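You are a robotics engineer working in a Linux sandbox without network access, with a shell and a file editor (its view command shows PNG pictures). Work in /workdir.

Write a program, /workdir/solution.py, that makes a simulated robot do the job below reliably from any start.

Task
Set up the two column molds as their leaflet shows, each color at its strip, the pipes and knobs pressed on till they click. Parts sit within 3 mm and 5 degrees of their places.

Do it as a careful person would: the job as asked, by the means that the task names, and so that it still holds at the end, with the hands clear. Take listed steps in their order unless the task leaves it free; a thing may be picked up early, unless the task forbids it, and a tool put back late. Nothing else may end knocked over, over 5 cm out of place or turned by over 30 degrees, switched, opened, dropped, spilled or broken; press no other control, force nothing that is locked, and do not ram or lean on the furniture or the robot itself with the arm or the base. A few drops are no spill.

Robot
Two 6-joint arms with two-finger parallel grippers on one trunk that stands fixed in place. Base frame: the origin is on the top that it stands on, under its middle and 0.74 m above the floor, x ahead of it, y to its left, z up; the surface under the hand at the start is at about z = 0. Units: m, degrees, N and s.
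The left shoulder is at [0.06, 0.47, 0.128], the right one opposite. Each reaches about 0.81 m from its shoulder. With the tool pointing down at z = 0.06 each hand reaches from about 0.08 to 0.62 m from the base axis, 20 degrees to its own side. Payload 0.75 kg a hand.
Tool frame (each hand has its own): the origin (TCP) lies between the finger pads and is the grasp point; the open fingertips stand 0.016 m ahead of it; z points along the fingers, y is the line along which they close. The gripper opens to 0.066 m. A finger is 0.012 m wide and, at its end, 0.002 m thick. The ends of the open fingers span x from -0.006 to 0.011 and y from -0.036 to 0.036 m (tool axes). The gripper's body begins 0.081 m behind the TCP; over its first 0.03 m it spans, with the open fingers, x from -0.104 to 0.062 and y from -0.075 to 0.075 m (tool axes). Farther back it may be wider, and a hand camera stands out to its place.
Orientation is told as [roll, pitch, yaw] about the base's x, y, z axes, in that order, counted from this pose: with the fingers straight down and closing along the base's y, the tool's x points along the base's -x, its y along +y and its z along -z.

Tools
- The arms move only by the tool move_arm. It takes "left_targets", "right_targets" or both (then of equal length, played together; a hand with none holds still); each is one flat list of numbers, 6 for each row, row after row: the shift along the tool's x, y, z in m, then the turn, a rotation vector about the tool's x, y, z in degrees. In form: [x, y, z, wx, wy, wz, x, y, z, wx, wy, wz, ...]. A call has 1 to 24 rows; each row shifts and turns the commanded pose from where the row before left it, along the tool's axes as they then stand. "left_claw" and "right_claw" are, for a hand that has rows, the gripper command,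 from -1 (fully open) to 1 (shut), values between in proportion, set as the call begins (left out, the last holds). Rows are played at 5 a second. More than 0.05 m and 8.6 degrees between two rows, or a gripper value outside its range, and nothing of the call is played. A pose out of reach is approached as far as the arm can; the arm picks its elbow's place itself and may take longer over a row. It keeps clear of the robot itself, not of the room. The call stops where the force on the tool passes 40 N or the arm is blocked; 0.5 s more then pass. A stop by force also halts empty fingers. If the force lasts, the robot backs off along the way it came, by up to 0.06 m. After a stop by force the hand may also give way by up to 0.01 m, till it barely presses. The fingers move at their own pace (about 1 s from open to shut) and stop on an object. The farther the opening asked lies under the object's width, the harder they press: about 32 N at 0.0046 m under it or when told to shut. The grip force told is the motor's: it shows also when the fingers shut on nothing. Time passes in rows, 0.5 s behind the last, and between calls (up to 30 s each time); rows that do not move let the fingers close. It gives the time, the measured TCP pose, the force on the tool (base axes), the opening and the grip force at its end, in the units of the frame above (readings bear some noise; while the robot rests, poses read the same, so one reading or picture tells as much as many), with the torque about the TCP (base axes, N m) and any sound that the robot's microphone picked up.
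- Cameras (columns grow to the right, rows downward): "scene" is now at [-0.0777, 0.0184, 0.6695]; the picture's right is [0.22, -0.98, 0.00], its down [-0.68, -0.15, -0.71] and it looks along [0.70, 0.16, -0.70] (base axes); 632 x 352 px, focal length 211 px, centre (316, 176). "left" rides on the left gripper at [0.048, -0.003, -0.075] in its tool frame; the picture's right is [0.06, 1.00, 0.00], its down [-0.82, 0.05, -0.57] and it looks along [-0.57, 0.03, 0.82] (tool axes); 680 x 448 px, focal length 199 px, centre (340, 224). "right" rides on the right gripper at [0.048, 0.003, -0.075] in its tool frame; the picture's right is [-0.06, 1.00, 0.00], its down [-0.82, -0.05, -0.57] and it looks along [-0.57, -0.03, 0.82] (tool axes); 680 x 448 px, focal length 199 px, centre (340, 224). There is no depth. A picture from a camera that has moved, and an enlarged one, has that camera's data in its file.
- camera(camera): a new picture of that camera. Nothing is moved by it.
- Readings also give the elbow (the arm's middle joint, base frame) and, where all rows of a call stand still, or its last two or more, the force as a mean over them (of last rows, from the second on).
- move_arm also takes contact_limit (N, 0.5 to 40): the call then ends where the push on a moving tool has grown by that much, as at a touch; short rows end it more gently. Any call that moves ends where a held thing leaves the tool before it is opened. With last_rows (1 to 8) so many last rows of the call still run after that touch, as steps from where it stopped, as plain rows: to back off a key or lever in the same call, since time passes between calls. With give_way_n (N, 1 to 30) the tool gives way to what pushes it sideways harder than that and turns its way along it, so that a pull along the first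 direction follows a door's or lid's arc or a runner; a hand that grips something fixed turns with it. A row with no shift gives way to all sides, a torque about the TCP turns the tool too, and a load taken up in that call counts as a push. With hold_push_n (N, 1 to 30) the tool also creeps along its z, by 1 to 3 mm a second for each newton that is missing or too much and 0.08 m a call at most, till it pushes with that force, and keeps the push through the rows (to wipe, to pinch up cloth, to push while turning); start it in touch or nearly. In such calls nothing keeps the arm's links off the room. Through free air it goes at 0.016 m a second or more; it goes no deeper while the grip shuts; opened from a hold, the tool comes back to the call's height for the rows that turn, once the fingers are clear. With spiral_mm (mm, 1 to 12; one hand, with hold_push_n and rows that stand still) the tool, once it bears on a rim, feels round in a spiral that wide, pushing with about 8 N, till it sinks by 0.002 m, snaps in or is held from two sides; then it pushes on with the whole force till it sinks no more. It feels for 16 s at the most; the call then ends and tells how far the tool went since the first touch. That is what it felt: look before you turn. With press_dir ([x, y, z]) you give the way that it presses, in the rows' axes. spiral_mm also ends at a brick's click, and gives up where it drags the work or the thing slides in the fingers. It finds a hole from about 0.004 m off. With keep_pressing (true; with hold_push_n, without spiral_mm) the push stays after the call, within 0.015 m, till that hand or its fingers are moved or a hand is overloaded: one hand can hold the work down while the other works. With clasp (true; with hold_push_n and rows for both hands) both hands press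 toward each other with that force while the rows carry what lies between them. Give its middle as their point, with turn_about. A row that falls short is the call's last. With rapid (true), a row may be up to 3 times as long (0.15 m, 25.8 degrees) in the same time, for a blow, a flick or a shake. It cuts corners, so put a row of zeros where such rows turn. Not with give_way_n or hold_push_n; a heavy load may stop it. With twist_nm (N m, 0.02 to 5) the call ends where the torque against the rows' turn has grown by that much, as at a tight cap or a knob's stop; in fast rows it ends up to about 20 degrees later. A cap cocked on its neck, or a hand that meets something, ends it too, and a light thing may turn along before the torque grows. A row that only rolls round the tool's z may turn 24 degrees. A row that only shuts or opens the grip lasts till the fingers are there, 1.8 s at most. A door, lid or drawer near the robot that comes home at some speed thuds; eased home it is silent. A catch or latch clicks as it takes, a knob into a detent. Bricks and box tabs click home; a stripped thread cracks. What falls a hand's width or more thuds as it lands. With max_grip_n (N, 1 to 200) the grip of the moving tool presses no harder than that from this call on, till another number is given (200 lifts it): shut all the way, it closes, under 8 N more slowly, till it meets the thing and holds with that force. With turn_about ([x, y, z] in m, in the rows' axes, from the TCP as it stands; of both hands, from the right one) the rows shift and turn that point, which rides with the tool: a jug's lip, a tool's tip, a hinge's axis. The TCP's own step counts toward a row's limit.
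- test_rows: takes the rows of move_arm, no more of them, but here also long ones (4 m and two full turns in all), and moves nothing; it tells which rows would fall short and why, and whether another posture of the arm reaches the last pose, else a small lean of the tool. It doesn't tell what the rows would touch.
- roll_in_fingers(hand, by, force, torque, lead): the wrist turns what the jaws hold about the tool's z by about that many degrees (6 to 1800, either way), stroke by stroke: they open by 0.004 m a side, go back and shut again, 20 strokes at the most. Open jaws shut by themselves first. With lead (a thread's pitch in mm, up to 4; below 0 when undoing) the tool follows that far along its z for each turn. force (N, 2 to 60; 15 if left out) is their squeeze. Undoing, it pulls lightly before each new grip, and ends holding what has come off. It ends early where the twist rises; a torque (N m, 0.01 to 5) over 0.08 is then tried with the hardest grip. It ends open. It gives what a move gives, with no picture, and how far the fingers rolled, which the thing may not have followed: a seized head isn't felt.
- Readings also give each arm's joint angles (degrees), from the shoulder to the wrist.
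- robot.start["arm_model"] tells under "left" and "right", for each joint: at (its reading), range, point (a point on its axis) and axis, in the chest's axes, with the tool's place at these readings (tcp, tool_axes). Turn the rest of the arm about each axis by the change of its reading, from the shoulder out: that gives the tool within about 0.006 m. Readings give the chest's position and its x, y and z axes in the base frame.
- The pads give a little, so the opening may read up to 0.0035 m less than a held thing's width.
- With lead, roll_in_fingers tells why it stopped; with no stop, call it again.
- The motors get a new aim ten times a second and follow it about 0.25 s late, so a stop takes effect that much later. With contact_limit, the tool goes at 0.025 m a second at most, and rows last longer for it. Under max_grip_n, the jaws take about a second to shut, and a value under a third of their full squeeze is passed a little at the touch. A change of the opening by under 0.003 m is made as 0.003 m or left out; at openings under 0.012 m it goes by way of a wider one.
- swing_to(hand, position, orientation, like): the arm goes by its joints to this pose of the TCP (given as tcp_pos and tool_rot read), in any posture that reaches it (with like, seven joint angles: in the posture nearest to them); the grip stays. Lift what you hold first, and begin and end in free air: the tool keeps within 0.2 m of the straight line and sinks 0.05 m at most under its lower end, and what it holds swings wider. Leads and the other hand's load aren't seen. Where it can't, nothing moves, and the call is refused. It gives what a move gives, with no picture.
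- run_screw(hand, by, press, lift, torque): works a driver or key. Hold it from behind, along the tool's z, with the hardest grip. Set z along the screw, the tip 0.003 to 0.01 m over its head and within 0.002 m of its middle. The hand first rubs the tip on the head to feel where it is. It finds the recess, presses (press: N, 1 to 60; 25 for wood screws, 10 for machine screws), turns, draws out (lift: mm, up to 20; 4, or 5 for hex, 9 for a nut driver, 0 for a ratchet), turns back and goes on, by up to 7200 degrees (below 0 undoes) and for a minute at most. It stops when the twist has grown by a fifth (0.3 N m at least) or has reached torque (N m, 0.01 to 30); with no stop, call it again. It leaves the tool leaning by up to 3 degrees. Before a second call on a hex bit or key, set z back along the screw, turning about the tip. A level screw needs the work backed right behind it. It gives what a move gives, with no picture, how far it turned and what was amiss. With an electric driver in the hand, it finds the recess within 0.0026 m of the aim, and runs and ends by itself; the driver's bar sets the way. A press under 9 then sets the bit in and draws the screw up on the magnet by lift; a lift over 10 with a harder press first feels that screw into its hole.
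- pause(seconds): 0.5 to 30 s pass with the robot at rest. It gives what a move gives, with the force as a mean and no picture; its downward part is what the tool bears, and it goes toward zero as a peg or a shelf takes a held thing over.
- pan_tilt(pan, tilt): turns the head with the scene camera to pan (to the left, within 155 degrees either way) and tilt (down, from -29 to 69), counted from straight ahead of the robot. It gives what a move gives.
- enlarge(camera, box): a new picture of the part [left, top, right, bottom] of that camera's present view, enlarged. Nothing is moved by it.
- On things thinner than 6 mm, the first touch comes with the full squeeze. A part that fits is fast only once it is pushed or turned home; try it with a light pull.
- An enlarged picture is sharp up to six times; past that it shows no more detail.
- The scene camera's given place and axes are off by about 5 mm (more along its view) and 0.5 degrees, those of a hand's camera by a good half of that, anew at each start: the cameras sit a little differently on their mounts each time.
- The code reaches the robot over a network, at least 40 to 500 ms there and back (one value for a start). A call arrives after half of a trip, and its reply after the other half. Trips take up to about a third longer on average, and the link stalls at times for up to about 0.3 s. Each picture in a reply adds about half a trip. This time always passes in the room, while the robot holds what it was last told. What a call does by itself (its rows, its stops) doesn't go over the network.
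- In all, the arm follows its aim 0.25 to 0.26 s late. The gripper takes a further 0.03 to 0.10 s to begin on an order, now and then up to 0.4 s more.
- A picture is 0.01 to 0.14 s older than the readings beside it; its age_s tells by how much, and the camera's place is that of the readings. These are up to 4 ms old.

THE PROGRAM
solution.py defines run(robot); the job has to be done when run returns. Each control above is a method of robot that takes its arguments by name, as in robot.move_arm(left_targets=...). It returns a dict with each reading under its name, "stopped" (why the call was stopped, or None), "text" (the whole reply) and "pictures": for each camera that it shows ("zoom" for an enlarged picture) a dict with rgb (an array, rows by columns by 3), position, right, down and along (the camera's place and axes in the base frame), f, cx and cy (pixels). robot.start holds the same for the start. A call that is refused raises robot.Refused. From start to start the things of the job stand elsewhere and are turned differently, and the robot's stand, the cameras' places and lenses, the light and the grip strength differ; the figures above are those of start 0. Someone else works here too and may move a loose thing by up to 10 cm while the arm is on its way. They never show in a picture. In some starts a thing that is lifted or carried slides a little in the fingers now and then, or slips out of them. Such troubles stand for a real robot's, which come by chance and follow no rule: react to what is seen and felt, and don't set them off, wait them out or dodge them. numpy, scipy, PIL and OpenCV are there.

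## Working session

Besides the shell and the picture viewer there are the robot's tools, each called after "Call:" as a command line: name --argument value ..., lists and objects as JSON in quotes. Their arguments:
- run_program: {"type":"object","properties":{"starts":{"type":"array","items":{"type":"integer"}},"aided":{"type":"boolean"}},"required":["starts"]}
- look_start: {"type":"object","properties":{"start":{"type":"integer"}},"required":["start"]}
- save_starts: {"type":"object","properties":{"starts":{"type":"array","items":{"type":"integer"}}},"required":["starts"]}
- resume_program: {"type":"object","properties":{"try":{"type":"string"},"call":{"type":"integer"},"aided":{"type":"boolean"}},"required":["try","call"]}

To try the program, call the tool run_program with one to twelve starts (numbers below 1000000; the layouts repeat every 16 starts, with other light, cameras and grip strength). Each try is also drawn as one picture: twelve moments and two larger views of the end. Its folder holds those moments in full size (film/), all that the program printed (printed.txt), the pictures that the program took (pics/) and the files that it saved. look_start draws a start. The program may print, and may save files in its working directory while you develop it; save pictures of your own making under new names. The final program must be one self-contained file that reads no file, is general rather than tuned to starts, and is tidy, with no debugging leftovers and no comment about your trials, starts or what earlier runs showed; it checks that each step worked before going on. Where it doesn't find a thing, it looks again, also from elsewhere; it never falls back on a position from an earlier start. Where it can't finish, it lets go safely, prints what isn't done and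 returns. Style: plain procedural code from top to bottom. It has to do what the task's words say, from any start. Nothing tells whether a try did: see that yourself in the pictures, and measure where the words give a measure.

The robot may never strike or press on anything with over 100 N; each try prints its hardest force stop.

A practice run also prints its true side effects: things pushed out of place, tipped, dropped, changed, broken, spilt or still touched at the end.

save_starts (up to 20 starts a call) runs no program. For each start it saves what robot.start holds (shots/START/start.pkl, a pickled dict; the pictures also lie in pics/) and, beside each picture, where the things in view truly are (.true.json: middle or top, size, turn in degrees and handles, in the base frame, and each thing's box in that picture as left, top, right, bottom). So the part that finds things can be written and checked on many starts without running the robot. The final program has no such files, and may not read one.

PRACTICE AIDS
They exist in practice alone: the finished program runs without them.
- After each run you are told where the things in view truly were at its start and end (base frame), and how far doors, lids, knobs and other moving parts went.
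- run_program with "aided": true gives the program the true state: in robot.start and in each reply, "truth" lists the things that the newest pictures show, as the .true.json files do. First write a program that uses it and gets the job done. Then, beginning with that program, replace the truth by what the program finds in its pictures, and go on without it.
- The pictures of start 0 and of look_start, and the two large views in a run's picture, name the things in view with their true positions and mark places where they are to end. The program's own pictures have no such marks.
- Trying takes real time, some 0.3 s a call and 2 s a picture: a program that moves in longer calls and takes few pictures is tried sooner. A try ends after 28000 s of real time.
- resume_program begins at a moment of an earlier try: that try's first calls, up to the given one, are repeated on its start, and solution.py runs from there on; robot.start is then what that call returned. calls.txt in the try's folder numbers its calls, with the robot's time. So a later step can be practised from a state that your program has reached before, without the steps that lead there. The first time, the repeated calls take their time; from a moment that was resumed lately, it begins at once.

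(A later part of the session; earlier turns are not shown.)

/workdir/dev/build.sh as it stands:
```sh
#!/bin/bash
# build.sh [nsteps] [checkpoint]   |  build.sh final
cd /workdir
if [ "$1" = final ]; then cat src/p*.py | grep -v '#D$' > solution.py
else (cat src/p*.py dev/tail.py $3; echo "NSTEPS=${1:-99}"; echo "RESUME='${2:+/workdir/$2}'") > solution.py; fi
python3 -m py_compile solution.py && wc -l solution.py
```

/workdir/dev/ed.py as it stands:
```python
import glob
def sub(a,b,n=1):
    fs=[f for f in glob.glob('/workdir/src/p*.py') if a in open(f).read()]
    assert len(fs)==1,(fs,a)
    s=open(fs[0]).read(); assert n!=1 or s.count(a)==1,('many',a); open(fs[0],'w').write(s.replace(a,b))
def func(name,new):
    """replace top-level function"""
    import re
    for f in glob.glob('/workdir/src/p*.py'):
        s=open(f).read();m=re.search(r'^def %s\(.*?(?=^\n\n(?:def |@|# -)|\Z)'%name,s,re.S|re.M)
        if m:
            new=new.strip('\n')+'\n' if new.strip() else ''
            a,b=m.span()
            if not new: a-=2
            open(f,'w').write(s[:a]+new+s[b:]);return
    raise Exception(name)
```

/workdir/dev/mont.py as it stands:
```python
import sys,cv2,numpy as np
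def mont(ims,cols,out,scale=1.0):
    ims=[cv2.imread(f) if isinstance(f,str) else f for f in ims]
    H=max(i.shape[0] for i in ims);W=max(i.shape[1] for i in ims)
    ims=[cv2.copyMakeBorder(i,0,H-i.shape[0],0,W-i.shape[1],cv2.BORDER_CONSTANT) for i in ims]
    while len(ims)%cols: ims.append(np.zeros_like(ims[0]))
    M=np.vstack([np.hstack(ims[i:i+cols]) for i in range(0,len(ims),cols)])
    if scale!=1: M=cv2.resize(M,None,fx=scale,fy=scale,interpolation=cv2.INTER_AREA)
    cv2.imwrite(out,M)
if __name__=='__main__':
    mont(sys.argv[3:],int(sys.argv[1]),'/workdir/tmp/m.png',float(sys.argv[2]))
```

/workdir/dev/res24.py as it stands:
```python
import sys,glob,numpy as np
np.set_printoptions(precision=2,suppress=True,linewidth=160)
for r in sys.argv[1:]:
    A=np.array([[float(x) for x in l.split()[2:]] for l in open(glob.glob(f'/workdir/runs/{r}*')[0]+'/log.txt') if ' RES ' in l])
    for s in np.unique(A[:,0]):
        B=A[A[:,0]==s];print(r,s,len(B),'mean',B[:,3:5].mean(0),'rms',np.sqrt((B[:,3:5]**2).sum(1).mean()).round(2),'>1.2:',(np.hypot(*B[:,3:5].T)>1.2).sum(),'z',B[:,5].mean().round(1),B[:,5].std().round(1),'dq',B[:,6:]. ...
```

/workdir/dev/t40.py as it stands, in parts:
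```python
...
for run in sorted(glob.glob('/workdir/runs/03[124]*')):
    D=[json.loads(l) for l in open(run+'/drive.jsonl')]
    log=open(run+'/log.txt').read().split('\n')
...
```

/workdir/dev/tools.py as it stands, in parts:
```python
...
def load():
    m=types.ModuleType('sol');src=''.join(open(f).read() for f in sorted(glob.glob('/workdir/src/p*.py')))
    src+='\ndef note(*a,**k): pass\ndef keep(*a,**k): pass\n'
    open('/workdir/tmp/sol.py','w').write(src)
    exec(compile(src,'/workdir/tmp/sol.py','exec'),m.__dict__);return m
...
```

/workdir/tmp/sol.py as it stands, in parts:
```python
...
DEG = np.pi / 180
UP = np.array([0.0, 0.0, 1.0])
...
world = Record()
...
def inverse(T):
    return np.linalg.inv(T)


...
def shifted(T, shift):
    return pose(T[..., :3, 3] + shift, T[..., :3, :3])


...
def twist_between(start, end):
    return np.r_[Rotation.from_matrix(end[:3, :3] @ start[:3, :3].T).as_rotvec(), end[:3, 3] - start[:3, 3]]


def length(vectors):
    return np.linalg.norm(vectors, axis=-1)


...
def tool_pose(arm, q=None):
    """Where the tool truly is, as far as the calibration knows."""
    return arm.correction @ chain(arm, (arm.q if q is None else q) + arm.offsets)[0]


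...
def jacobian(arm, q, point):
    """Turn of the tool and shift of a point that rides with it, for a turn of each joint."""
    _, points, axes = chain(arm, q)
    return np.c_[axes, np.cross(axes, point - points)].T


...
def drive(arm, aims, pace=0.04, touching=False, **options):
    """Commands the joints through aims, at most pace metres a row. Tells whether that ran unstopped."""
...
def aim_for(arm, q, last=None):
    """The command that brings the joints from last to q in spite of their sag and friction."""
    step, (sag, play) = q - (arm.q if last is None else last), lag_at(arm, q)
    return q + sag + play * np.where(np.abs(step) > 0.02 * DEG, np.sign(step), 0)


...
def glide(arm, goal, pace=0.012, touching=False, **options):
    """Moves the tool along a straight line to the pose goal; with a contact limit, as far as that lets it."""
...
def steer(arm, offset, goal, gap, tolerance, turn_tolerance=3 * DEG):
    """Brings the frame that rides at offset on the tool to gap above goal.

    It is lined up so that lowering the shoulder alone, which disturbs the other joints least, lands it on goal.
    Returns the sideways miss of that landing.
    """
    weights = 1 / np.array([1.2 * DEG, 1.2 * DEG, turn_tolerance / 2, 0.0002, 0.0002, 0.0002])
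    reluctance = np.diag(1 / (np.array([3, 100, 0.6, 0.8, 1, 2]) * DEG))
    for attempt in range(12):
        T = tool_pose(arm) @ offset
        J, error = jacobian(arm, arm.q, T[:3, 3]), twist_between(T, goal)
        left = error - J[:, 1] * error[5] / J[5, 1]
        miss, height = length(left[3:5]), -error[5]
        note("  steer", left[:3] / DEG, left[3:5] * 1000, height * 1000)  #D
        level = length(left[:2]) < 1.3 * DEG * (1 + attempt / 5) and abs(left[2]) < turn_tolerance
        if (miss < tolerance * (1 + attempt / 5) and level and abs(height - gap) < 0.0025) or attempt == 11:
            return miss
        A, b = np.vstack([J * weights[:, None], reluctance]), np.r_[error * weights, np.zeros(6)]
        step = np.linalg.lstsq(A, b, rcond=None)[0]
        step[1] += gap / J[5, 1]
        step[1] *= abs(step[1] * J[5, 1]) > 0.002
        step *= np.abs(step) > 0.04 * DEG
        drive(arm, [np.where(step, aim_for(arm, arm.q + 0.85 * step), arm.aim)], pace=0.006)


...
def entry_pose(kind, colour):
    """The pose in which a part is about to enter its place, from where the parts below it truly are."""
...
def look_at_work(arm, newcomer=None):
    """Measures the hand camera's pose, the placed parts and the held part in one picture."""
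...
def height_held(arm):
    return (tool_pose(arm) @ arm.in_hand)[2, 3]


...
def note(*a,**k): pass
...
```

```bash
cd /workdir/dev && python3 - <<'E'
from ed import *
func('lower_shoulder','''
def lower_shoulder(arm, height):
    """Lowers the held part's foot towards this height by the shoulder alone, with the other joints unstrained."""
    foot = (tool_pose(arm) @ arm.in_hand)[:3, 3]
    q = arm.q + np.eye(6)[1] * (height - foot[2]) / jacobian(arm, arm.q, foot)[5, 1]
    drive(arm, [aim_for(arm, q)], pace=0.003, touching=True)
''')
E
cat > x25.py <<'E'


def steer2(arm, offset, goal, gap, tolerance, variant, turn_tolerance=3 * DEG):
    weights = 1 / np.array([1.2 * DEG, 1.2 * DEG, turn_tolerance / 2, 0.0002, 0.0002, 0.0002])
    reluctance = np.diag(1 / (np.array([3, 100, 0.6, 0.8, 1, 2]) * DEG))
    low = 1
    for attempt in range(12):
        T = tool_pose(arm) @ offset
        J, error = jacobian(arm, arm.q, T[:3, 3]), twist_between(T, goal)
        left = error - J[:, 1] * error[5] / J[5, 1]
        miss, height = length(left[3:5]), -error[5]
        low = min(low, height)
        note("  steer", left[:3] / DEG, left[3:5] * 1000, height * 1000)  #D
        level = length(left[:2]) < 1.3 * DEG * (1 + attempt / 5) and abs(left[2]) < turn_tolerance
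        if (miss < tolerance * (1 + attempt / 5) and level and abs(height - gap) < 0.0025) or attempt == 11:
            return attempt, low
        A, b = np.vstack([J * weights[:, None], reluctance]), np.r_[error * weights, np.zeros(6)]
        step = np.linalg.lstsq(A, b, rcond=None)[0]
        step[1] += gap / J[5, 1]
        step[1] *= abs(step[1] * J[5, 1]) > 0.002
        step *= np.abs(step) > 0.04 * DEG
        aim = aim_for(arm, arm.q + 0.85 * step)
        if variant == 0: aim = np.where(step, aim, arm.aim)
        if variant == 2 and not step[1]: aim[1] = arm.aim[1]
        drive(arm, [aim], pace=0.006)
def experiment(robot):
    arm = [a for a in world.arms.values() if a.held is not None][0]
    kind, colour, turn = arm.held.kind, arm.held.seat, world.turn
    look_at_work(arm)
    entry = shifted(entry_pose(kind, colour) @ turn, 0.014 * UP)
    rng = np.random.default_rng(1)
    def left():
        T = tool_pose(arm) @ arm.in_hand
        J, error = jacobian(arm, arm.q, T[:3, 3]), twist_between(T, entry)
        return (error - J[:, 1] * error[5] / J[5, 1])[3:5] * 1000
    for k in range(60):
        glide(arm, shifted(entry, np.r_[rng.normal(size=2) * 0.002, 0.02]) @ inverse(arm.in_hand), 0.006)
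        glide(arm, shifted(entry, np.r_[rng.normal(size=2) * 0.0006, 0.009]) @ inverse(arm.in_hand), 0.006)
        n, low = steer2(arm, arm.in_hand, entry, 0.006, 0.0006, k % 3, 5 * DEG)
        a, q = left(), arm.q
        lower_shoulder(arm, entry[2, 3] - 0.005)
        note('RES', k % 3, '%.2f %.2f %.2f %.2f' % (*a, *left()), '%.1f' % ((height_held(arm) - entry[2, 3]) * 1000), n, '%.1f' % (low * 1000))
E
cd ..; dev/build.sh 99 runs/034_start115/cp_in_screenblue.pkl dev/x25.py
```

```text
2066 solution.py
```

Call:
resume_program --try "034_start115" --call 213

```text
start 115: the program ran to its end; ended at 928 s after 361 calls; force stops 0; side effects: column screen1 is still touched; picture: runs/038_start115/film.png
truly, at the start (base frame, m): pipe end cup middle [0.263, 0.26, 0.012], turned 31.0 degrees; pink flower screen middle [0.157, 0.079, 0.071], turned 159.0 degrees; pipe end cup middle [0.316, -0.134, 0.012], turned -166.0 degrees; blue star screen middle [0.472, 0.059, 0.071], turned -143.0 degrees; wooden guide bar middle [0.336, 0.376, 0.008], turned 23.0 degrees; clear mold pipe middle [0.476, 0.278, 0.05], turned -89.0 degrees; pink pull knob middle [0.27, 0.165, 0.01], turned -66.0 degrees; clear mold pipe middle [0.427, -0.105, 0.025], turned 128.0 degrees; blue pull knob middle [0.193, -0.03, 0.01], turned -110.0 degrees; embosser bed middle [0.365, -0.39, 0.022], turned -90.0 degrees; clamp frame middle [0.47, -0.39, 0.005], turned -90.0 degrees; red clamp nut middle [0.27, -0.43, 0.007], turned 0.0 degrees; red clamp nut middle [0.27, -0.35, 0.007], turned 0.0 degrees; embosser leaflet middle [0.629, -0.39, 0.133], turned -90.0 degrees; letter o block middle [0.375, -0.255, 0.014], turned -87.0 degrees; letter p block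 middle [0.305, -0.255, 0.014], turned -85.0 degrees
truly, at the end (base frame, m): pipe end cup middle [0.364, 0.146, 0.024], turned 29.0 degrees; pink flower screen middle [0.157, 0.079, 0.071], turned 159.0 degrees; pipe end cup middle [0.365, 0.053, 0.024], turned -151.0 degrees; blue star screen middle [0.366, 0.05, 0.201], turned -148.0 degrees; wooden guide bar middle [0.336, 0.376, 0.008], turned 23.0 degrees; clear mold pipe middle [0.364, 0.146, 0.068], turned -159.0 degrees; pink pull knob middle [0.27, 0.165, 0.01], turned -66.0 degrees; clear mold pipe middle [0.365, 0.053, 0.068], turned -135.0 degrees; blue pull knob middle [0.193, -0.03, 0.01], turned -110.0 degrees; column mold stand middle [0.365, 0.1, 0.011], turned -90.0 degrees; column mold leaflet middle [0.62, 0.085, 0.133], turned -91.0 degrees; embosser bed middle [0.365, -0.39, 0.022], turned -90.0 degrees; heart block middle [0.375, -0.2, 0.014], turned -93.0 degrees; letter n block middle [0.305, -0.2, 0.014], turned -94.0 degrees; red clamp nut middle [0.27, -0.43, 0.007], turned 0.0 degrees; clamp frame middle [0.47, -0.39, 0.005], turned -90.0 degrees
```

```bash
cd /workdir && python3 dev/res24.py 038; dev/build.sh 99 runs/034_start113/cp_in_pipepink.pkl dev/x25.py
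```

```text
038 0.0 20 mean [-0.31  0.31] rms 1.27 >1.2: 7 z -4.5 1.3 dq [3.05 4.03] [1.66 1.74]
038 1.0 20 mean [-0.31  0.49] rms 1.44 >1.2: 11 z -4.3 1.5 dq [2.95 5.21] [1.32 1.36]
038 2.0 20 mean [-0.4   0.71] rms 1.48 >1.2: 9 z -4.9 1.7 dq [3.   3.81] [1.64 1.42]
2066 solution.py
```

Call:
resume_program --try "034_start113" --call 150

```text
start 113: the program ran to its end; ended at 569 s after 284 calls; force stops 0; side effects: column pipe1 is still touched; picture: runs/039_start113/film.png
truly, at the start (base frame, m): pipe end cup middle [0.479, 0.298, 0.012], turned -164.0 degrees; pink flower screen middle [0.375, 0.285, 0.071], turned 75.0 degrees; pipe end cup middle [0.144, -0.029, 0.012], turned 69.0 degrees; blue star screen middle [0.245, -0.068, 0.071], turned -174.0 degrees; wooden guide bar middle [0.413, 0.232, 0.008], turned 179.0 degrees; clear mold pipe middle [0.476, 0.158, 0.025], turned 135.0 degrees; pink pull knob middle [0.264, 0.114, 0.01], turned 93.0 degrees; clear mold pipe middle [0.366, -0.117, 0.025], turned -59.0 degrees; blue pull knob middle [0.269, 0.173, 0.01], turned 60.0 degrees; embosser bed middle [0.365, -0.39, 0.022], turned -90.0 degrees; clamp frame middle [0.47, -0.39, 0.005], turned -90.0 degrees; red clamp nut middle [0.27, -0.43, 0.007], turned 0.0 degrees; red clamp nut middle [0.27, -0.35, 0.007], turned 0.0 degrees; embosser leaflet middle [0.629, -0.39, 0.133], turned -90.0 degrees; letter o block middle [0.375, -0.255, 0.014], turned -87.0 degrees; letter p block middle [0.305, -0.255, 0.014], turned -85.0 degrees
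truly, at the end (base frame, m): pipe end cup middle [0.365, 0.147, 0.024], turned 121.0 degrees; pink flower screen middle [0.375, 0.285, 0.071], turned 75.0 degrees; pipe end cup middle [0.365, 0.055, 0.024], turned 81.0 degrees; blue star screen middle [0.245, -0.068, 0.071], turned -174.0 degrees; wooden guide bar middle [0.413, 0.232, 0.008], turned 179.0 degrees; clear mold pipe middle [0.365, 0.055, 0.068], turned 46.0 degrees; pink pull knob middle [0.264, 0.114, 0.01], turned 93.0 degrees; clear mold pipe middle [0.367, 0.148, 0.095], turned 16.0 degrees; blue pull knob middle [0.269, 0.173, 0.01], turned 60.0 degrees; column mold stand middle [0.365, 0.1, 0.011], turned -90.0 degrees; column mold leaflet middle [0.629, 0.1, 0.133], turned -90.0 degrees; embosser bed middle [0.365, -0.39, 0.022], turned -90.0 degrees; heart block middle [0.375, -0.2, 0.014], turned -93.0 degrees; red clamp nut middle [0.27, -0.43, 0.007], turned 0.0 degrees; clamp frame middle [0.47, -0.39, 0.005], turned -90.0 degrees; embosser leaflet middle [0.629, -0.39, 0.133], turned -90.0 degrees
```

```bash
cd /workdir && python3 dev/res24.py 039
```

```text
039 0.0 20 mean [-0.37 -0.09] rms 0.75 >1.2: 2 z -5.2 0.9 dq [2.15 5.33] [1.11 1.46]
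039 1.0 20 mean [-0.08  0.13] rms 0.67 >1.2: 1 z -5.4 0.8 dq [1.55 5.88] [0.67 0.76]
039 2.0 20 mean [-0.51  0.17] rms 0.9 >1.2: 4 z -5.2 0.8 dq [1.45 6.08] [0.67 0.88]
```

```bash
cd /workdir/dev && python3 - <<'E'
from ed import *
sub('''        drive(arm, [np.where(step, aim_for(arm, arm.q + 0.85 * step), arm.aim)], pace=0.006)''','''        drive(arm, [aim_for(arm, arm.q + 0.85 * step)], pace=0.006)''')
from tools import *
import json
s=load()
np.set_printoptions(precision=2,suppress=True,linewidth=180)
run=glob.glob('/workdir/runs/038*')[0]
D=[json.loads(l) for l in open(run+'/drive.jsonl')]
res={int(l.split()[0]):l.split()[2:] for l in open(run+'/log.txt') if ' RES ' in l}
for i,d in enumerate(D):
    if d['by']=='lower_shoulder' and res[d['call']][0]=='1':
        A={k:np.array(d[k]) for k in('before','aimed','aim','q','sag','play')}
        print((A['aim']-A['before'])[[0,2,3,4]],'dq',(A['q']-A['before'])[:5],'prev',(np.array(D[i-1]['q'])-D[i-1]['before'])[:5],res[d['call']][1:6])
print(A['play'])
E
```

```text
[-0.14 -0.45  0.04 -0.21] dq [-0.01  1.7  -0.61 -0.02  0.47] prev [-0.12  0.03 -0.36  0.02  0.05] ['-0.08', '-0.37', '-0.11', '-0.57', '-6.6']
[-0.21 -0.2   0.05 -0.41] dq [-0.03  1.07  0.4   0.12 -0.67] prev [-0.01 -0.74  0.62 -0.03 -0.39] ['-0.80', '0.04', '-1.61', '2.02', '-3.5']
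[-0.19 -0.41  0.07 -0.04] dq [-0.01  1.4   0.09 -0.04 -0.02] prev [ 0.02  0.06 -0.17  0.13  0.01] ['0.55', '-0.35', '0.52', '-0.76', '-5.3']
[-0.27 -0.32  0.18 -0.09] dq [-0.05  1.08  0.06  0.09 -0.21] prev [-0.02 -0.08  0.08 -0.04 -0.3 ] ['-0.03', '0.39', '-0.47', '1.14', '-4.0']
[-0.24 -0.53  0.24  0.05] dq [-0.05  1.02  0.09  0.   -0.46] prev [-0.04  0.47  0.09 -0.03  0.08] ['0.09', '0.44', '-1.47', '2.03', '-4.8']
[-0.34 -0.6   0.29  0.09] dq [-0.02  1.23  0.05 -0.04  0.02] prev [ 0.03  0.07  0.79  0.17 -0.09] ['0.56', '-0.21', '0.41', '-0.70', '-5.6']
[-0.29 -0.38  0.32  0.02] dq [-0.03  0.84  0.19  0.1  -0.27] prev [-0.11 -0.03  0.46 -0.07 -0.16] ['-0.21', '0.12', '-0.35', '0.88', '-4.6']
[-0.3  -0.49  0.33  0.17] dq [-0.04  0.93  0.35  0.16 -0.35] prev [ 0.01  0.04  0.68  0.1  -0.07] ['0.32', '-0.41', '0.51', '0.30', '-4.5']
[-0.37 -0.48  0.32  0.2 ] dq [-0.07  1.23  0.14  0.07  0.05] prev [ 0.03 -0.   -0.09 -0.03  0.39] ['0.39', '-0.52', '0.72', '-1.39', '-5.8']
[-0.46 -0.46  0.35  0.2 ] dq [-0.08  0.85  0.81  0.06 -0.64] prev [-0.   -0.01 -0.11 -0.04 -0.09] ['0.47', '0.34', '0.00', '0.29', '-5.9']
[-0.34 -0.93  0.33  0.44] dq [-0.02  1.14  0.12  0.03 -0.4 ] prev [-0.02 -0.03  0.02 -0.06 -0.18] ['0.90', '-0.53', '-0.07', '0.92', '-3.9']
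[-0.33 -1.48  0.42  0.8 ] dq [ 0.02  0.66  0.02  0.07 -0.3 ] prev [-0.02 -0.06  0.23  0.05  0.02] ['-0.74', '-0.18', '-1.12', '1.48', '-1.6']
[-0.37 -1.4   0.3   0.93] dq [-0.02  1.01  0.53  0.06 -0.5 ] prev [ 0.01  0.02  0.02 -0.   -0.5 ] ['-0.62', '0.69', '-0.87', '1.20', '-4.2']
[-0.43 -1.73  0.37  1.11] dq [-0.01  1.25 -0.15  0.14  0.16] prev [-0.02  0.    0.44 -0.02 -0.02] ['0.66', '-0.65', '1.47', '-0.46', '-5.8']
[-0.32 -1.62  0.33  0.84] dq [-0.06  0.66  0.17  0.01 -0.38] prev [ 0.06 -0.29  0.18 -0.1  -0.58] ['-0.82', '-0.04', '-2.03', '0.81', '-1.7']
[-0.36 -1.69  0.36  0.93] dq [-0.02  1.34  0.07  0.15 -0.05] prev [-0.04  0.05 -0.25  0.04  0.19] ['0.65', '-0.54', '1.26', '-0.16', '-5.5']
[-0.36 -1.75  0.3   0.94] dq [-0.01  1.14  0.27 -0.04 -0.42] prev [ 0.11  0.09 -0.23 -0.06  0.47] ['0.16', '-0.58', '-0.81', '0.16', '-4.2']
[-0.5  -1.67  0.4   0.88] dq [-0.02  1.5  -0.32 -0.04 -0.08] prev [ 0.01  0.01 -0.03  0.01  0.35] ['-0.12', '-0.44', '-1.35', '0.74', '-3.3']
[-0.38 -1.28  0.35  0.72] dq [ 0.04  1.15  0.07 -0.04 -0.22] prev [-0.01  0.01 -0.02  0.03  0.04] ['-0.64', '-0.46', '-0.97', '0.41', '-3.8']
[-0.44 -1.01  0.45  0.76] dq [ 0.03  0.75  0.26  0.11 -0.3 ] prev [ 0.13  0.04  0.27  0.   -0.41] ['-0.27', '0.43', '0.14', '1.40', '-1.1']
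[0.14 0.54 0.29 0.06 0.12 0.1 ]
```

```bash
cd /workdir
cp -r src tmp/src_ctx9b && dev/build.sh
```

```text
2024 solution.py
```

Call:
run_program --starts '[128,129,130,131,132,136,137,138,139,142,143,147]'

```text
start 128: the program ran to its end; ended at 523 s after 369 calls; force stops 0; side effects: none; picture: runs/040_start128/film.png
truly, at the start (base frame, m): pipe end cup middle [0.311, 0.25, 0.012], turned 103.0 degrees; pink flower screen middle [0.512, 0.382, 0.071], turned 28.0 degrees; pipe end cup middle [0.229, -0.046, 0.012], turned 151.0 degrees; blue star screen middle [0.243, 0.098, 0.071], turned -139.0 degrees; wooden guide bar middle [0.479, 0.126, 0.008], turned -76.0 degrees; clear mold pipe middle [0.415, 0.265, 0.025], turned -173.0 degrees; pink pull knob middle [0.198, 0.163, 0.01], turned -142.0 degrees; clear mold pipe middle [0.4, -0.091, 0.025], turned -161.0 degrees; blue pull knob middle [0.28, 0.035, 0.01], turned -100.0 degrees; heart block middle [0.375, -0.2, 0.014], turned -93.0 degrees; column mold stand middle [0.365, 0.1, 0.011], turned -90.0 degrees; letter n block middle [0.305, -0.2, 0.014], turned -94.0 degrees; letter o block middle [0.375, -0.255, 0.014], turned -87.0 degrees; letter p block middle [0.305, -0.255, 0.014], turned -85.0 degrees; column mold leaflet middle [0.629, 0.1, 0.133], turned -90.0 degrees; red clamp nut middle [0.27, -0.35, 0.007], turned 0.0 degrees
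truly, at the end (base frame, m): pipe end cup middle [0.366, 0.145, 0.024], turned 91.0 degrees; pink flower screen middle [0.367, 0.145, 0.089], turned 4.0 degrees; pipe end cup middle [0.365, 0.054, 0.024], turned 179.0 degrees; blue star screen middle [0.366, 0.054, 0.089], turned -109.0 degrees; wooden guide bar middle [0.367, 0.099, 0.121], turned -91.0 degrees; clear mold pipe middle [0.366, 0.145, 0.068], turned 28.0 degrees; pink pull knob middle [0.367, 0.145, 0.158], turned -124.0 degrees; clear mold pipe middle [0.365, 0.054, 0.068], turned -60.0 degrees; blue pull knob middle [0.366, 0.054, 0.158], turned -135.0 degrees; embosser bed middle [0.365, -0.39, 0.022], turned -90.0 degrees; red clamp nut middle [0.27, -0.43, 0.007], turned 0.0 degrees; clamp frame middle [0.47, -0.39, 0.005], turned -90.0 degrees; embosser leaflet middle [0.629, -0.39, 0.133], turned -90.0 degrees; red clamp nut middle [0.27, -0.35, 0.007], turned 0.0 degrees; letter o block middle [0.375, -0.255, 0.014], turned -87.0 degrees; letter p block middle [0.305, -0.255, 0.014], turned -85.0 degrees
Both molds are set up.

start 129: the program ran to its end; ended at 559 s after 434 calls; force stops 0; side effects: none; picture: runs/040_start129/film.png
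truly, at the start (base frame, m): pipe end cup middle [0.479, 0.298, 0.012], turned -164.0 degrees; pink flower screen middle [0.375, 0.285, 0.071], turned 75.0 degrees; pipe end cup middle [0.144, -0.029, 0.012], turned 69.0 degrees; blue star screen middle [0.245, -0.068, 0.071], turned -174.0 degrees; wooden guide bar middle [0.413, 0.232, 0.008], turned 179.0 degrees; clear mold pipe middle [0.476, 0.158, 0.025], turned 135.0 degrees; pink pull knob middle [0.264, 0.114, 0.01], turned 93.0 degrees; clear mold pipe middle [0.366, -0.117, 0.025], turned -59.0 degrees; blue pull knob middle [0.269, 0.173, 0.01], turned 60.0 degrees; column mold stand middle [0.365, 0.1, 0.011], turned -90.0 degrees; letter n block middle [0.305, -0.2, 0.014], turned -94.0 degrees; heart block middle [0.375, -0.2, 0.014], turned -93.0 degrees; letter p block middle [0.305, -0.255, 0.014], turned -85.0 degrees; letter o block middle [0.375, -0.255, 0.014], turned -87.0 degrees; column mold leaflet middle [0.629, 0.1, 0.133], turned -90.0 degrees; red clamp nut middle [0.27, -0.35, 0.007], turned 0.0 degrees
truly, at the end (base frame, m): pipe end cup middle [0.366, 0.146, 0.024], turned 122.0 degrees; pink flower screen middle [0.366, 0.145, 0.089], turned 57.0 degrees; pipe end cup middle [0.366, 0.053, 0.024], turned 88.0 degrees; blue star screen middle [0.367, 0.054, 0.089], turned -136.0 degrees; wooden guide bar middle [0.366, 0.099, 0.121], turned -90.0 degrees; clear mold pipe middle [0.366, 0.146, 0.068], turned -95.0 degrees; pink pull knob middle [0.366, 0.145, 0.158], turned -149.0 degrees; clear mold pipe middle [0.366, 0.053, 0.068], turned 3.0 degrees; blue pull knob middle [0.367, 0.054, 0.158], turned 77.0 degrees; embosser bed middle [0.365, -0.39, 0.022], turned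 -90.0 degrees; embosser leaflet middle [0.629, -0.39, 0.133], turned -90.0 degrees; red clamp nut middle [0.27, -0.43, 0.007], turned 0.0 degrees; clamp frame middle [0.47, -0.39, 0.005], turned -90.0 degrees; red clamp nut middle [0.27, -0.35, 0.007], turned 0.0 degrees; letter o block middle [0.375, -0.255, 0.014], turned -87.0 degrees; letter p block middle [0.305, -0.255, 0.014], turned -85.0 degrees
Trouble: it slipped out of the fingers
Trouble: it was not where it had been seen
Both molds are set up.

start 130: the program ran to its end; ended at 467 s after 393 calls; force stops 0; side effects: none; picture: runs/040_start130/film.png
truly, at the start (base frame, m): pipe end cup middle [0.166, 0.183, 0.012], turned -35.0 degrees; pink flower screen middle [0.366, 0.272, 0.071], turned 143.0 degrees; pipe end cup middle [0.329, -0.047, 0.012], turned -17.0 degrees; blue star screen middle [0.168, -0.016, 0.071], turned -137.0 degrees; wooden guide bar middle [0.481, 0.136, 0.008], turned -101.0 degrees; clear mold pipe middle [0.484, 0.372, 0.025], turned 89.0 degrees; pink pull knob middle [0.219, 0.266, 0.01], turned -23.0 degrees; clear mold pipe middle [0.436, -0.089, 0.025], turned 19.0 degrees; blue pull knob middle [0.243, 0.031, 0.01], turned -36.0 degrees; letter n block middle [0.305, -0.2, 0.014], turned -94.0 degrees; column mold stand middle [0.365, 0.1, 0.011], turned -90.0 degrees; heart block middle [0.375, -0.2, 0.014], turned -93.0 degrees; letter p block middle [0.305, -0.255, 0.014], turned -85.0 degrees; letter o block middle [0.375, -0.255, 0.014], turned -87.0 degrees; red clamp nut middle [0.27, -0.35, 0.007], turned 0.0 degrees; column mold leaflet middle [0.621, 0.103, 0.133], turned -90.0 degrees
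truly, at the end (base frame, m): pipe end cup middle [0.366, 0.146, 0.024], turned -7.0 degrees; pink flower screen middle [0.367, 0.146, 0.089], turned 125.0 degrees; pipe end cup middle [0.364, 0.054, 0.024], turned -3.0 degrees; blue star screen middle [0.365, 0.054, 0.089], turned -95.0 degrees; wooden guide bar middle [0.367, 0.1, 0.121], turned 89.0 degrees; clear mold pipe middle [0.366, 0.146, 0.068], turned 30.0 degrees; pink pull knob middle [0.367, 0.146, 0.158], turned 2.0 degrees; clear mold pipe middle [0.364, 0.054, 0.068], turned -61.0 degrees; blue pull knob middle [0.365, 0.054, 0.158], turned -18.0 degrees; embosser bed middle [0.365, -0.39, 0.022], turned -90.0 degrees; red clamp nut middle [0.27, -0.43, 0.007], turned 0.0 degrees; clamp frame middle [0.47, -0.39, 0.005], turned -90.0 degrees; embosser leaflet middle [0.629, -0.39, 0.133], turned -90.0 degrees; red clamp nut middle [0.27, -0.35, 0.007], turned 0.0 degrees; letter o block middle [0.375, -0.255, 0.014], turned -87.0 degrees; letter p block middle [0.305, -0.255, 0.014], turned -85.0 degrees
Both molds are set up.

start 131: the program ran to its end; ended at 528 s after 399 calls; force stops 0; side effects: none; picture: runs/040_start131/film.png
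truly, at the start (base frame, m): pipe end cup middle [0.263, 0.26, 0.012], turned 31.0 degrees; pink flower screen middle [0.157, 0.079, 0.071], turned 159.0 degrees; pipe end cup middle [0.316, -0.134, 0.012], turned -166.0 degrees; blue star screen middle [0.472, 0.059, 0.071], turned -143.0 degrees; wooden guide bar middle [0.336, 0.376, 0.008], turned 23.0 degrees; clear mold pipe middle [0.476, 0.278, 0.05], turned -89.0 degrees; pink pull knob middle [0.27, 0.165, 0.01], turned -66.0 degrees; clear mold pipe middle [0.427, -0.105, 0.025], turned 128.0 degrees; blue pull knob middle [0.193, -0.03, 0.01], turned -110.0 degrees; column mold stand middle [0.365, 0.1, 0.011], turned -90.0 degrees; letter n block middle [0.305, -0.2, 0.014], turned -94.0 degrees; heart block middle [0.375, -0.2, 0.014], turned -93.0 degrees; letter p block middle [0.305, -0.255, 0.014], turned -85.0 degrees; letter o block middle [0.375, -0.255, 0.014], turned -87.0 degrees; column mold leaflet middle [0.62, 0.085, 0.133], turned -91.0 degrees; red clamp nut middle [0.27, -0.35, 0.007], turned 0.0 degrees
truly, at the end (base frame, m): pipe end cup middle [0.366, 0.146, 0.024], turned 30.0 degrees; pink flower screen middle [0.366, 0.146, 0.089], turned -175.0 degrees; pipe end cup middle [0.366, 0.054, 0.024], turned 41.0 degrees; blue star screen middle [0.366, 0.055, 0.089], turned -140.0 degrees; wooden guide bar middle [0.366, 0.101, 0.121], turned -89.0 degrees; clear mold pipe middle [0.366, 0.146, 0.068], turned -161.0 degrees; pink pull knob middle [0.366, 0.146, 0.158], turned 35.0 degrees; clear mold pipe middle [0.366, 0.054, 0.068], turned -136.0 degrees; blue pull knob middle [0.366, 0.055, 0.158], turned -71.0 degrees; embosser bed middle [0.365, -0.39, 0.022], turned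 -90.0 degrees; red clamp nut middle [0.27, -0.43, 0.007], turned 0.0 degrees; clamp frame middle [0.47, -0.39, 0.005], turned -90.0 degrees; embosser leaflet middle [0.629, -0.39, 0.133], turned -90.0 degrees; red clamp nut middle [0.27, -0.35, 0.007], turned 0.0 degrees; letter o block middle [0.375, -0.255, 0.014], turned -87.0 degrees; letter p block middle [0.305, -0.255, 0.014], turned -85.0 degrees
Trouble: it slipped out of the fingers
Both molds are set up.

start 132: the program ran to its end; ended at 634 s after 483 calls; force stops 0; side effects: none; picture: runs/040_start132/film.png
truly, at the start (base frame, m): pipe end cup middle [0.484, 0.176, 0.012], turned 180.0 degrees; pink flower screen middle [0.332, 0.253, 0.071], turned -62.0 degrees; pipe end cup middle [0.268, -0.061, 0.012], turned 151.0 degrees; blue star screen middle [0.375, -0.042, 0.071], turned 117.0 degrees; wooden guide bar middle [0.47, 0.052, 0.008], turned -105.0 degrees; clear mold pipe middle [0.467, 0.288, 0.025], turned 155.0 degrees; pink pull knob middle [0.276, 0.108, 0.01], turned 78.0 degrees; clear mold pipe middle [0.466, -0.182, 0.025], turned -98.0 degrees; blue pull knob middle [0.194, 0.119, 0.01], turned -136.0 degrees; column mold stand middle [0.365, 0.1, 0.011], turned -90.0 degrees; heart block middle [0.375, -0.2, 0.014], turned -93.0 degrees; letter n block middle [0.305, -0.2, 0.014], turned -94.0 degrees; letter o block middle [0.375, -0.255, 0.014], turned -87.0 degrees; letter p block middle [0.305, -0.255, 0.014], turned -85.0 degrees; column mold leaflet middle [0.629, 0.1, 0.133], turned -90.0 degrees; red clamp nut middle [0.27, -0.35, 0.007], turned 0.0 degrees
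truly, at the end (base frame, m): pipe end cup middle [0.365, 0.054, 0.024], turned -66.0 degrees; pink flower screen middle [0.366, 0.145, 0.089], turned -76.0 degrees; pipe end cup middle [0.366, 0.145, 0.024], turned 180.0 degrees; blue star screen middle [0.364, 0.054, 0.089], turned -168.0 degrees; wooden guide bar middle [0.365, 0.099, 0.121], turned 89.0 degrees; clear mold pipe middle [0.365, 0.054, 0.068], turned 43.0 degrees; pink pull knob middle [0.366, 0.145, 0.158], turned -120.0 degrees; clear mold pipe middle [0.366, 0.145, 0.068], turned -5.0 degrees; blue pull knob middle [0.364, 0.054, 0.158], turned -110.0 degrees; embosser bed middle [0.365, -0.39, 0.022], turned -90.0 degrees; red clamp nut middle [0.27, -0.43, 0.007], turned 0.0 degrees; clamp frame middle [0.47, -0.39, 0.005], turned -90.0 degrees; embosser leaflet middle [0.629, -0.39, 0.133], turned -90.0 degrees; red clamp nut middle [0.27, -0.35, 0.007], turned 0.0 degrees; letter o block middle [0.375, -0.255, 0.014], turned -87.0 degrees; letter p block middle [0.305, -0.255, 0.014], turned -85.0 degrees
Trouble: it was not where it had been seen
Trouble: a pose is out of reach
Both molds are set up.

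start 136: the program ran to its end; ended at 528 s after 386 calls; force stops 0; side effects: none; picture: runs/040_start136/film.png
truly, at the start (base frame, m): pipe end cup middle [0.176, 0.191, 0.012], turned 40.0 degrees; pink flower screen middle [0.363, 0.452, 0.071], turned -8.0 degrees; pipe end cup middle [0.315, 0.039, 0.012], turned 76.0 degrees; blue star screen middle [0.441, -0.07, 0.071], turned 156.0 degrees; wooden guide bar middle [0.234, 0.375, 0.008], turned -8.0 degrees; clear mold pipe middle [0.472, 0.312, 0.025], turned 75.0 degrees; pink pull knob middle [0.209, 0.298, 0.01], turned 170.0 degrees; clear mold pipe middle [0.434, 0.05, 0.025], turned -178.0 degrees; blue pull knob middle [0.202, 0.064, 0.01], turned -165.0 degrees; embosser bed middle [0.365, -0.29, 0.022], turned -90.0 degrees; red clamp nut middle [0.27, -0.33, 0.007], turned 0.0 degrees; clamp frame middle [0.47, -0.29, 0.005], turned -90.0 degrees; embosser leaflet middle [0.629, -0.29, 0.133], turned -90.0 degrees; red clamp nut middle [0.27, -0.25, 0.007], turned 0.0 degrees; column mold stand middle [0.365, 0.2, 0.011], turned -90.0 degrees; letter o block middle [0.375, -0.155, 0.014], turned -87.0 degrees
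truly, at the end (base frame, m): pipe end cup middle [0.366, 0.246, 0.024], turned 71.0 degrees; pink flower screen middle [0.366, 0.246, 0.089], turned -36.0 degrees; pipe end cup middle [0.365, 0.155, 0.024], turned 85.0 degrees; blue star screen middle [0.364, 0.155, 0.089], turned -165.0 degrees; wooden guide bar middle [0.365, 0.2, 0.121], turned -91.0 degrees; clear mold pipe middle [0.366, 0.246, 0.068], turned 46.0 degrees; pink pull knob middle [0.366, 0.246, 0.158], turned -173.0 degrees; clear mold pipe middle [0.365, 0.155, 0.068], turned -121.0 degrees; blue pull knob middle [0.364, 0.155, 0.158], turned -138.0 degrees; embosser bed middle [0.365, -0.29, 0.022], turned -90.0 degrees; red clamp nut middle [0.27, -0.33, 0.007], turned 0.0 degrees; clamp frame middle [0.47, -0.29, 0.005], turned -90.0 degrees; embosser leaflet middle [0.629, -0.29, 0.133], turned -90.0 degrees; red clamp nut middle [0.27, -0.25, 0.007], turned 0.0 degrees; column mold stand middle [0.365, 0.2, 0.011], turned -90.0 degrees; column mold leaflet middle [0.629, 0.2, 0.133], turned -90.0 degrees
Both molds are set up.

start 137: the program ran to its end; ended at 7 s after 2 calls; force stops 0; side effects: none; picture: runs/040_start137/film.png
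truly, at the start (base frame, m): pipe end cup middle [0.233, 0.265, 0.012], turned 163.0 degrees; pink flower screen middle [0.202, 0.082, 0.071], turned 5.0 degrees; pipe end cup middle [0.209, -0.029, 0.012], turned 48.0 degrees; blue star screen middle [0.271, -0.124, 0.071], turned -146.0 degrees; wooden guide bar middle [0.417, 0.105, 0.008], turned -70.0 degrees; clear mold pipe middle [0.384, 0.266, 0.025], turned 17.0 degrees; pink pull knob middle [0.235, 0.173, 0.01], turned 92.0 degrees; clear mold pipe middle [0.397, -0.06, 0.025], turned 31.0 degrees; blue pull knob middle [0.115, -0.031, 0.01], turned 178.0 degrees; column mold stand middle [0.315, 0.1, 0.011], turned -90.0 degrees; heart block middle [0.325, -0.2, 0.014], turned -93.0 degrees; letter n block middle [0.255, -0.2, 0.014], turned -94.0 degrees; letter o block middle [0.325, -0.255, 0.014], turned -87.0 degrees; letter p block middle [0.255, -0.255, 0.014], turned -85.0 degrees; column mold leaflet middle [0.579, 0.1, 0.133], turned -90.0 degrees; red clamp nut middle [0.22, -0.35, 0.007], turned 0.0 degrees
truly, at the end (base frame, m): pipe end cup middle [0.233, 0.265, 0.012], turned 163.0 degrees; pink flower screen middle [0.202, 0.082, 0.071], turned 5.0 degrees; pipe end cup middle [0.209, -0.029, 0.012], turned 48.0 degrees; blue star screen middle [0.271, -0.124, 0.071], turned -146.0 degrees; wooden guide bar middle [0.417, 0.105, 0.008], turned -70.0 degrees; clear mold pipe middle [0.384, 0.266, 0.025], turned 17.0 degrees; pink pull knob middle [0.235, 0.173, 0.01], turned 92.0 degrees; clear mold pipe middle [0.397, -0.06, 0.025], turned 31.0 degrees; blue pull knob middle [0.115, -0.031, 0.01], turned 178.0 degrees; embosser leaflet middle [0.579, -0.39, 0.133], turned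 -90.0 degrees; clamp frame middle [0.42, -0.39, 0.005], turned -90.0 degrees; embosser bed middle [0.315, -0.39, 0.022], turned -90.0 degrees
EXC AttributeError("'types.SimpleNamespace' object has no attribute 'backdrop'")

start 138: the program ran to its end; ended at 587 s after 397 calls; force stops 0; side effects: none; picture: runs/040_start138/film.png
truly, at the start (base frame, m): pipe end cup middle [0.144, 0.187, 0.012], turned -7.0 degrees; pink flower screen middle [0.344, 0.246, 0.071], turned 22.0 degrees; pipe end cup middle [0.111, -0.055, 0.012], turned -112.0 degrees; blue star screen middle [0.299, -0.053, 0.071], turned 68.0 degrees; wooden guide bar middle [0.49, 0.095, 0.008], turned -96.0 degrees; clear mold pipe middle [0.457, 0.331, 0.025], turned -140.0 degrees; pink pull knob middle [0.266, 0.123, 0.01], turned 58.0 degrees; clear mold pipe middle [0.455, -0.124, 0.025], turned -159.0 degrees; blue pull knob middle [0.233, -0.017, 0.01], turned -69.0 degrees; column mold stand middle [0.365, 0.1, 0.011], turned -90.0 degrees; letter n block middle [0.305, -0.2, 0.014], turned -94.0 degrees; heart block middle [0.375, -0.2, 0.014], turned -93.0 degrees; letter p block middle [0.305, -0.255, 0.014], turned -85.0 degrees; letter o block middle [0.375, -0.255, 0.014], turned -87.0 degrees; column mold leaflet middle [0.629, 0.1, 0.133], turned -90.0 degrees; red clamp nut middle [0.27, -0.35, 0.007], turned 0.0 degrees
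truly, at the end (base frame, m): pipe end cup middle [0.365, 0.054, 0.024], turned 27.0 degrees; pink flower screen middle [0.366, 0.145, 0.089], turned 26.0 degrees; pipe end cup middle [0.365, 0.145, 0.024], turned -94.0 degrees; blue star screen middle [0.366, 0.054, 0.089], turned 103.0 degrees; wooden guide bar middle [0.366, 0.099, 0.121], turned 89.0 degrees; clear mold pipe middle [0.365, 0.145, 0.068], turned 48.0 degrees; pink pull knob middle [0.366, 0.145, 0.158], turned 175.0 degrees; clear mold pipe middle [0.365, 0.054, 0.068], turned -57.0 degrees; blue pull knob middle [0.366, 0.054, 0.158], turned -67.0 degrees; embosser bed middle [0.365, -0.39, 0.022], turned -90.0 degrees; red clamp nut middle [0.27, -0.43, 0.007], turned 0.0 degrees; clamp frame middle [0.47, -0.39, 0.005], turned -90.0 degrees; embosser leaflet middle [0.629, -0.39, 0.133], turned -90.0 degrees; red clamp nut middle [0.27, -0.35, 0.007], turned 0.0 degrees; letter o block middle [0.375, -0.255, 0.014], turned -87.0 degrees; letter p block middle [0.305, -0.255, 0.014], turned -85.0 degrees
Both molds are set up.

start 139: the program ran to its end; ended at 466 s after 384 calls; force stops 0; side effects: none; picture: runs/040_start139/film.png
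truly, at the start (base frame, m): pipe end cup middle [0.42, 0.271, 0.012], turned -66.0 degrees; pink flower screen middle [0.232, 0.253, 0.071], turned -67.0 degrees; pipe end cup middle [0.294, -0.076, 0.012], turned 158.0 degrees; blue star screen middle [0.182, -0.017, 0.071], turned 44.0 degrees; wooden guide bar middle [0.467, 0.074, 0.008], turned -73.0 degrees; clear mold pipe middle [0.525, 0.372, 0.025], turned 148.0 degrees; pink pull knob middle [0.267, 0.099, 0.01], turned -85.0 degrees; clear mold pipe middle [0.442, -0.076, 0.025], turned 160.0 degrees; blue pull knob middle [0.223, 0.129, 0.01], turned 130.0 degrees; heart block middle [0.375, -0.2, 0.014], turned -93.0 degrees; letter n block middle [0.305, -0.2, 0.014], turned -94.0 degrees; column mold stand middle [0.365, 0.1, 0.011], turned -90.0 degrees; letter o block middle [0.375, -0.255, 0.014], turned -87.0 degrees; letter p block middle [0.305, -0.255, 0.014], turned -85.0 degrees; column mold leaflet middle [0.63, 0.079, 0.133], turned -89.0 degrees; red clamp nut middle [0.27, -0.35, 0.007], turned 0.0 degrees
truly, at the end (base frame, m): pipe end cup middle [0.366, 0.145, 0.024], turned -69.0 degrees; pink flower screen middle [0.366, 0.146, 0.089], turned -66.0 degrees; pipe end cup middle [0.366, 0.053, 0.024], turned 179.0 degrees; blue star screen middle [0.367, 0.053, 0.089], turned 92.0 degrees; wooden guide bar middle [0.367, 0.099, 0.121], turned 91.0 degrees; clear mold pipe middle [0.366, 0.145, 0.068], turned 31.0 degrees; pink pull knob middle [0.366, 0.146, 0.158], turned 20.0 degrees; clear mold pipe middle [0.366, 0.053, 0.068], turned 46.0 degrees; blue pull knob middle [0.367, 0.053, 0.158], turned 139.0 degrees; embosser bed middle [0.365, -0.39, 0.022], turned -90.0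 degrees; clamp frame middle [0.47, -0.39, 0.005], turned -90.0 degrees; red clamp nut middle [0.27, -0.43, 0.007], turned 0.0 degrees; embosser leaflet middle [0.629, -0.39, 0.133], turned -90.0 degrees; red clamp nut middle [0.27, -0.35, 0.007], turned 0.0 degrees; letter o block middle [0.375, -0.255, 0.014], turned -87.0 degrees; letter p block middle [0.305, -0.255, 0.014], turned -85.0 degrees
Both molds are set up.

start 142: the program ran to its end; ended at 601 s after 471 calls; force stops 0; side effects: none; picture: runs/040_start142/film.png
truly, at the start (base frame, m): pipe end cup middle [0.117, 0.227, 0.012], turned 127.0 degrees; pink flower screen middle [0.273, 0.132, 0.071], turned -112.0 degrees; pipe end cup middle [0.46, -0.132, 0.012], turned -115.0 degrees; blue star screen middle [0.263, 0.012, 0.071], turned 125.0 degrees; wooden guide bar middle [0.446, 0.003, 0.008], turned 99.0 degrees; clear mold pipe middle [0.45, 0.301, 0.025], turned -59.0 degrees; pink pull knob middle [0.154, 0.096, 0.01], turned 51.0 degrees; clear mold pipe middle [0.367, -0.032, 0.025], turned -91.0 degrees; blue pull knob middle [0.215, 0.229, 0.01], turned -8.0 degrees; heart block middle [0.375, -0.15, 0.014], turned -93.0 degrees; letter n block middle [0.305, -0.15, 0.014], turned -94.0 degrees; letter o block middle [0.375, -0.205, 0.014], turned -87.0 degrees; letter p block middle [0.305, -0.205, 0.014], turned -85.0 degrees; column mold stand middle [0.365, 0.15, 0.011], turned -90.0 degrees; column mold leaflet middle [0.623, 0.192, 0.133], turned -91.0 degrees; red clamp nut middle [0.27, -0.3, 0.007], turned 0.0 degrees
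truly, at the end (base frame, m): pipe end cup middle [0.366, 0.195, 0.024], turned 159.0 degrees; pink flower screen middle [0.365, 0.194, 0.089], turned -93.0 degrees; pipe end cup middle [0.366, 0.103, 0.024], turned 2.0 degrees; blue star screen middle [0.367, 0.103, 0.089], turned 145.0 degrees; wooden guide bar middle [0.366, 0.149, 0.121], turned 91.0 degrees; clear mold pipe middle [0.366, 0.195, 0.068], turned 38.0 degrees; pink pull knob middle [0.365, 0.194, 0.158], turned 88.0 degrees; clear mold pipe middle [0.366, 0.103, 0.068], turned -75.0 degrees; blue pull knob middle [0.367, 0.103, 0.158], turned 58.0 degrees; embosser bed middle [0.365, -0.34, 0.022], turned -90.0 degrees; red clamp nut middle [0.27, -0.38, 0.007], turned 0.0 degrees; clamp frame middle [0.47, -0.34, 0.005], turned -90.0 degrees; embosser leaflet middle [0.629, -0.34, 0.133], turned -90.0 degrees; red clamp nut middle [0.27, -0.3, 0.007], turned 0.0 degrees; letter o block middle [0.375, -0.205, 0.014], turned -87.0 degrees; letter p block middle [0.305, -0.205, 0.014], turned -85.0 degrees
Trouble: it can't be set down as it is held
Trouble: it can't be set down as it is held
Trouble: the stand was not where it had been seen
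Trouble: the stand was not where it had been seen
Trouble: it slipped out of the fingers
Both molds are set up.

start 143: the program ran to its end; ended at 884 s after 539 calls; force stops 0; side effects: none; picture: runs/040_start143/film.png
truly, at the start (base frame, m): pipe end cup middle [0.183, 0.178, 0.012], turned -68.0 degrees; pink flower screen middle [0.453, 0.369, 0.071], turned 54.0 degrees; pipe end cup middle [0.194, 0.087, 0.012], turned -92.0 degrees; blue star screen middle [0.262, 0.066, 0.071], turned -83.0 degrees; wooden guide bar middle [0.25, 0.346, 0.008], turned 157.0 degrees; clear mold pipe middle [0.43, 0.262, 0.025], turned 27.0 degrees; pink pull knob middle [0.291, 0.159, 0.01], turned -93.0 degrees; clear mold pipe middle [0.418, -0.142, 0.025], turned 172.0 degrees; blue pull knob middle [0.229, -0.031, 0.01], turned -176.0 degrees; embosser bed middle [0.365, -0.39, 0.022], turned -90.0 degrees; clamp frame middle [0.47, -0.39, 0.005], turned -90.0 degrees; red clamp nut middle [0.27, -0.43, 0.007], turned 0.0 degrees; red clamp nut middle [0.27, -0.35, 0.007], turned 0.0 degrees; embosser leaflet middle [0.629, -0.39, 0.133], turned -90.0 degrees; letter o block middle [0.375, -0.255, 0.014], turned -87.0 degrees; letter p block middle [0.305, -0.255, 0.014], turned -85.0 degrees
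truly, at the end (base frame, m): 
Trouble: it slipped out of the fingers
Trouble: it slipped out of the fingers
Trouble: it lies the other way round
Trouble: it can't be set down as it is held
Trouble: it can't be set down as it is held
Trouble: it can't be set down as it is held
Trouble: it can't be set down as it is held
Trouble: it slipped out of the fingers
Trouble: it can't be reached
Trouble: it lies the other way round
Trouble: it can't be reached
Not done: bar, blue knob, pink knob

start 147: the program ran to its end; ended at 340 s after 246 calls; force stops 2, the hardest at 40 N; side effects: column screen1 is still touched; picture: runs/040_start147/film.png
truly, at the start (base frame, m): pipe end cup middle [0.263, 0.26, 0.012], turned 31.0 degrees; pink flower screen middle [0.157, 0.079, 0.071], turned 159.0 degrees; pipe end cup middle [0.316, -0.134, 0.012], turned -166.0 degrees; blue star screen middle [0.472, 0.059, 0.071], turned -143.0 degrees; wooden guide bar middle [0.336, 0.376, 0.008], turned 23.0 degrees; clear mold pipe middle [0.476, 0.278, 0.05], turned -89.0 degrees; pink pull knob middle [0.27, 0.165, 0.01], turned -66.0 degrees; clear mold pipe middle [0.427, -0.105, 0.025], turned 128.0 degrees; blue pull knob middle [0.193, -0.03, 0.01], turned -110.0 degrees; column mold stand middle [0.365, 0.1, 0.011], turned -90.0 degrees; letter n block middle [0.305, -0.2, 0.014], turned -94.0 degrees; heart block middle [0.375, -0.2, 0.014], turned -93.0 degrees; letter p block middle [0.305, -0.255, 0.014], turned -85.0 degrees; letter o block middle [0.375, -0.255, 0.014], turned -87.0 degrees; column mold leaflet middle [0.62, 0.085, 0.133], turned -91.0 degrees; red clamp nut middle [0.27, -0.35, 0.007], turned 0.0 degrees
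truly, at the end (base frame, m): pipe end cup middle [0.365, 0.147, 0.024], turned 35.0 degrees; pink flower screen middle [0.157, 0.079, 0.071], turned 159.0 degrees; pipe end cup middle [0.365, 0.054, 0.024], turned 31.0 degrees; blue star screen middle [0.569, 0.449, 0.294], turned -103.0 degrees; wooden guide bar middle [0.336, 0.376, 0.008], turned 23.0 degrees; clear mold pipe middle [0.365, 0.147, 0.068], turned 40.0 degrees; pink pull knob middle [0.27, 0.165, 0.01], turned -66.0 degrees; clear mold pipe middle [0.365, 0.054, 0.068], turned -135.0 degrees; blue pull knob middle [0.193, -0.03, 0.01], turned -110.0 degrees; embosser bed middle [0.365, -0.39, 0.022], turned -90.0 degrees; red clamp nut middle [0.27, -0.43, 0.007], turned 0.0 degrees; clamp frame middle [0.47, -0.39, 0.005], turned -90.0 degrees; embosser leaflet middle [0.629, -0.39, 0.133], turned -90.0 degrees; red clamp nut middle [0.27, -0.35, 0.007], turned 0.0 degrees; letter o block middle [0.375, -0.255, 0.014], turned -87.0 degrees; letter p block middle [0.305, -0.255, 0.014], turned -85.0 degrees
Trouble: it can't be set down as it is held
Trouble: the arm was stopped on its way
Trouble: the arm was stopped on its way
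Trouble: the arm was stopped on its way
Trouble: the arm was stopped on its way
Trouble: the arm was stopped on its way
Trouble: the arm was stopped on its way
Trouble: the arm was stopped on its way
Trouble: the arm was stopped on its way
Trouble: the arm was stopped on its way
Trouble: the arm was stopped on its way
Trouble: the arm was stopped on its way
Trouble: the arm was stopped on its way
Trouble: the arm was stopped on its way
Trouble: a pose is out of reach
Trouble: the hand met something
Trouble: the arm was stopped on its way
Not done: blue screen, pink screen, bar, blue knob, pink knob
```

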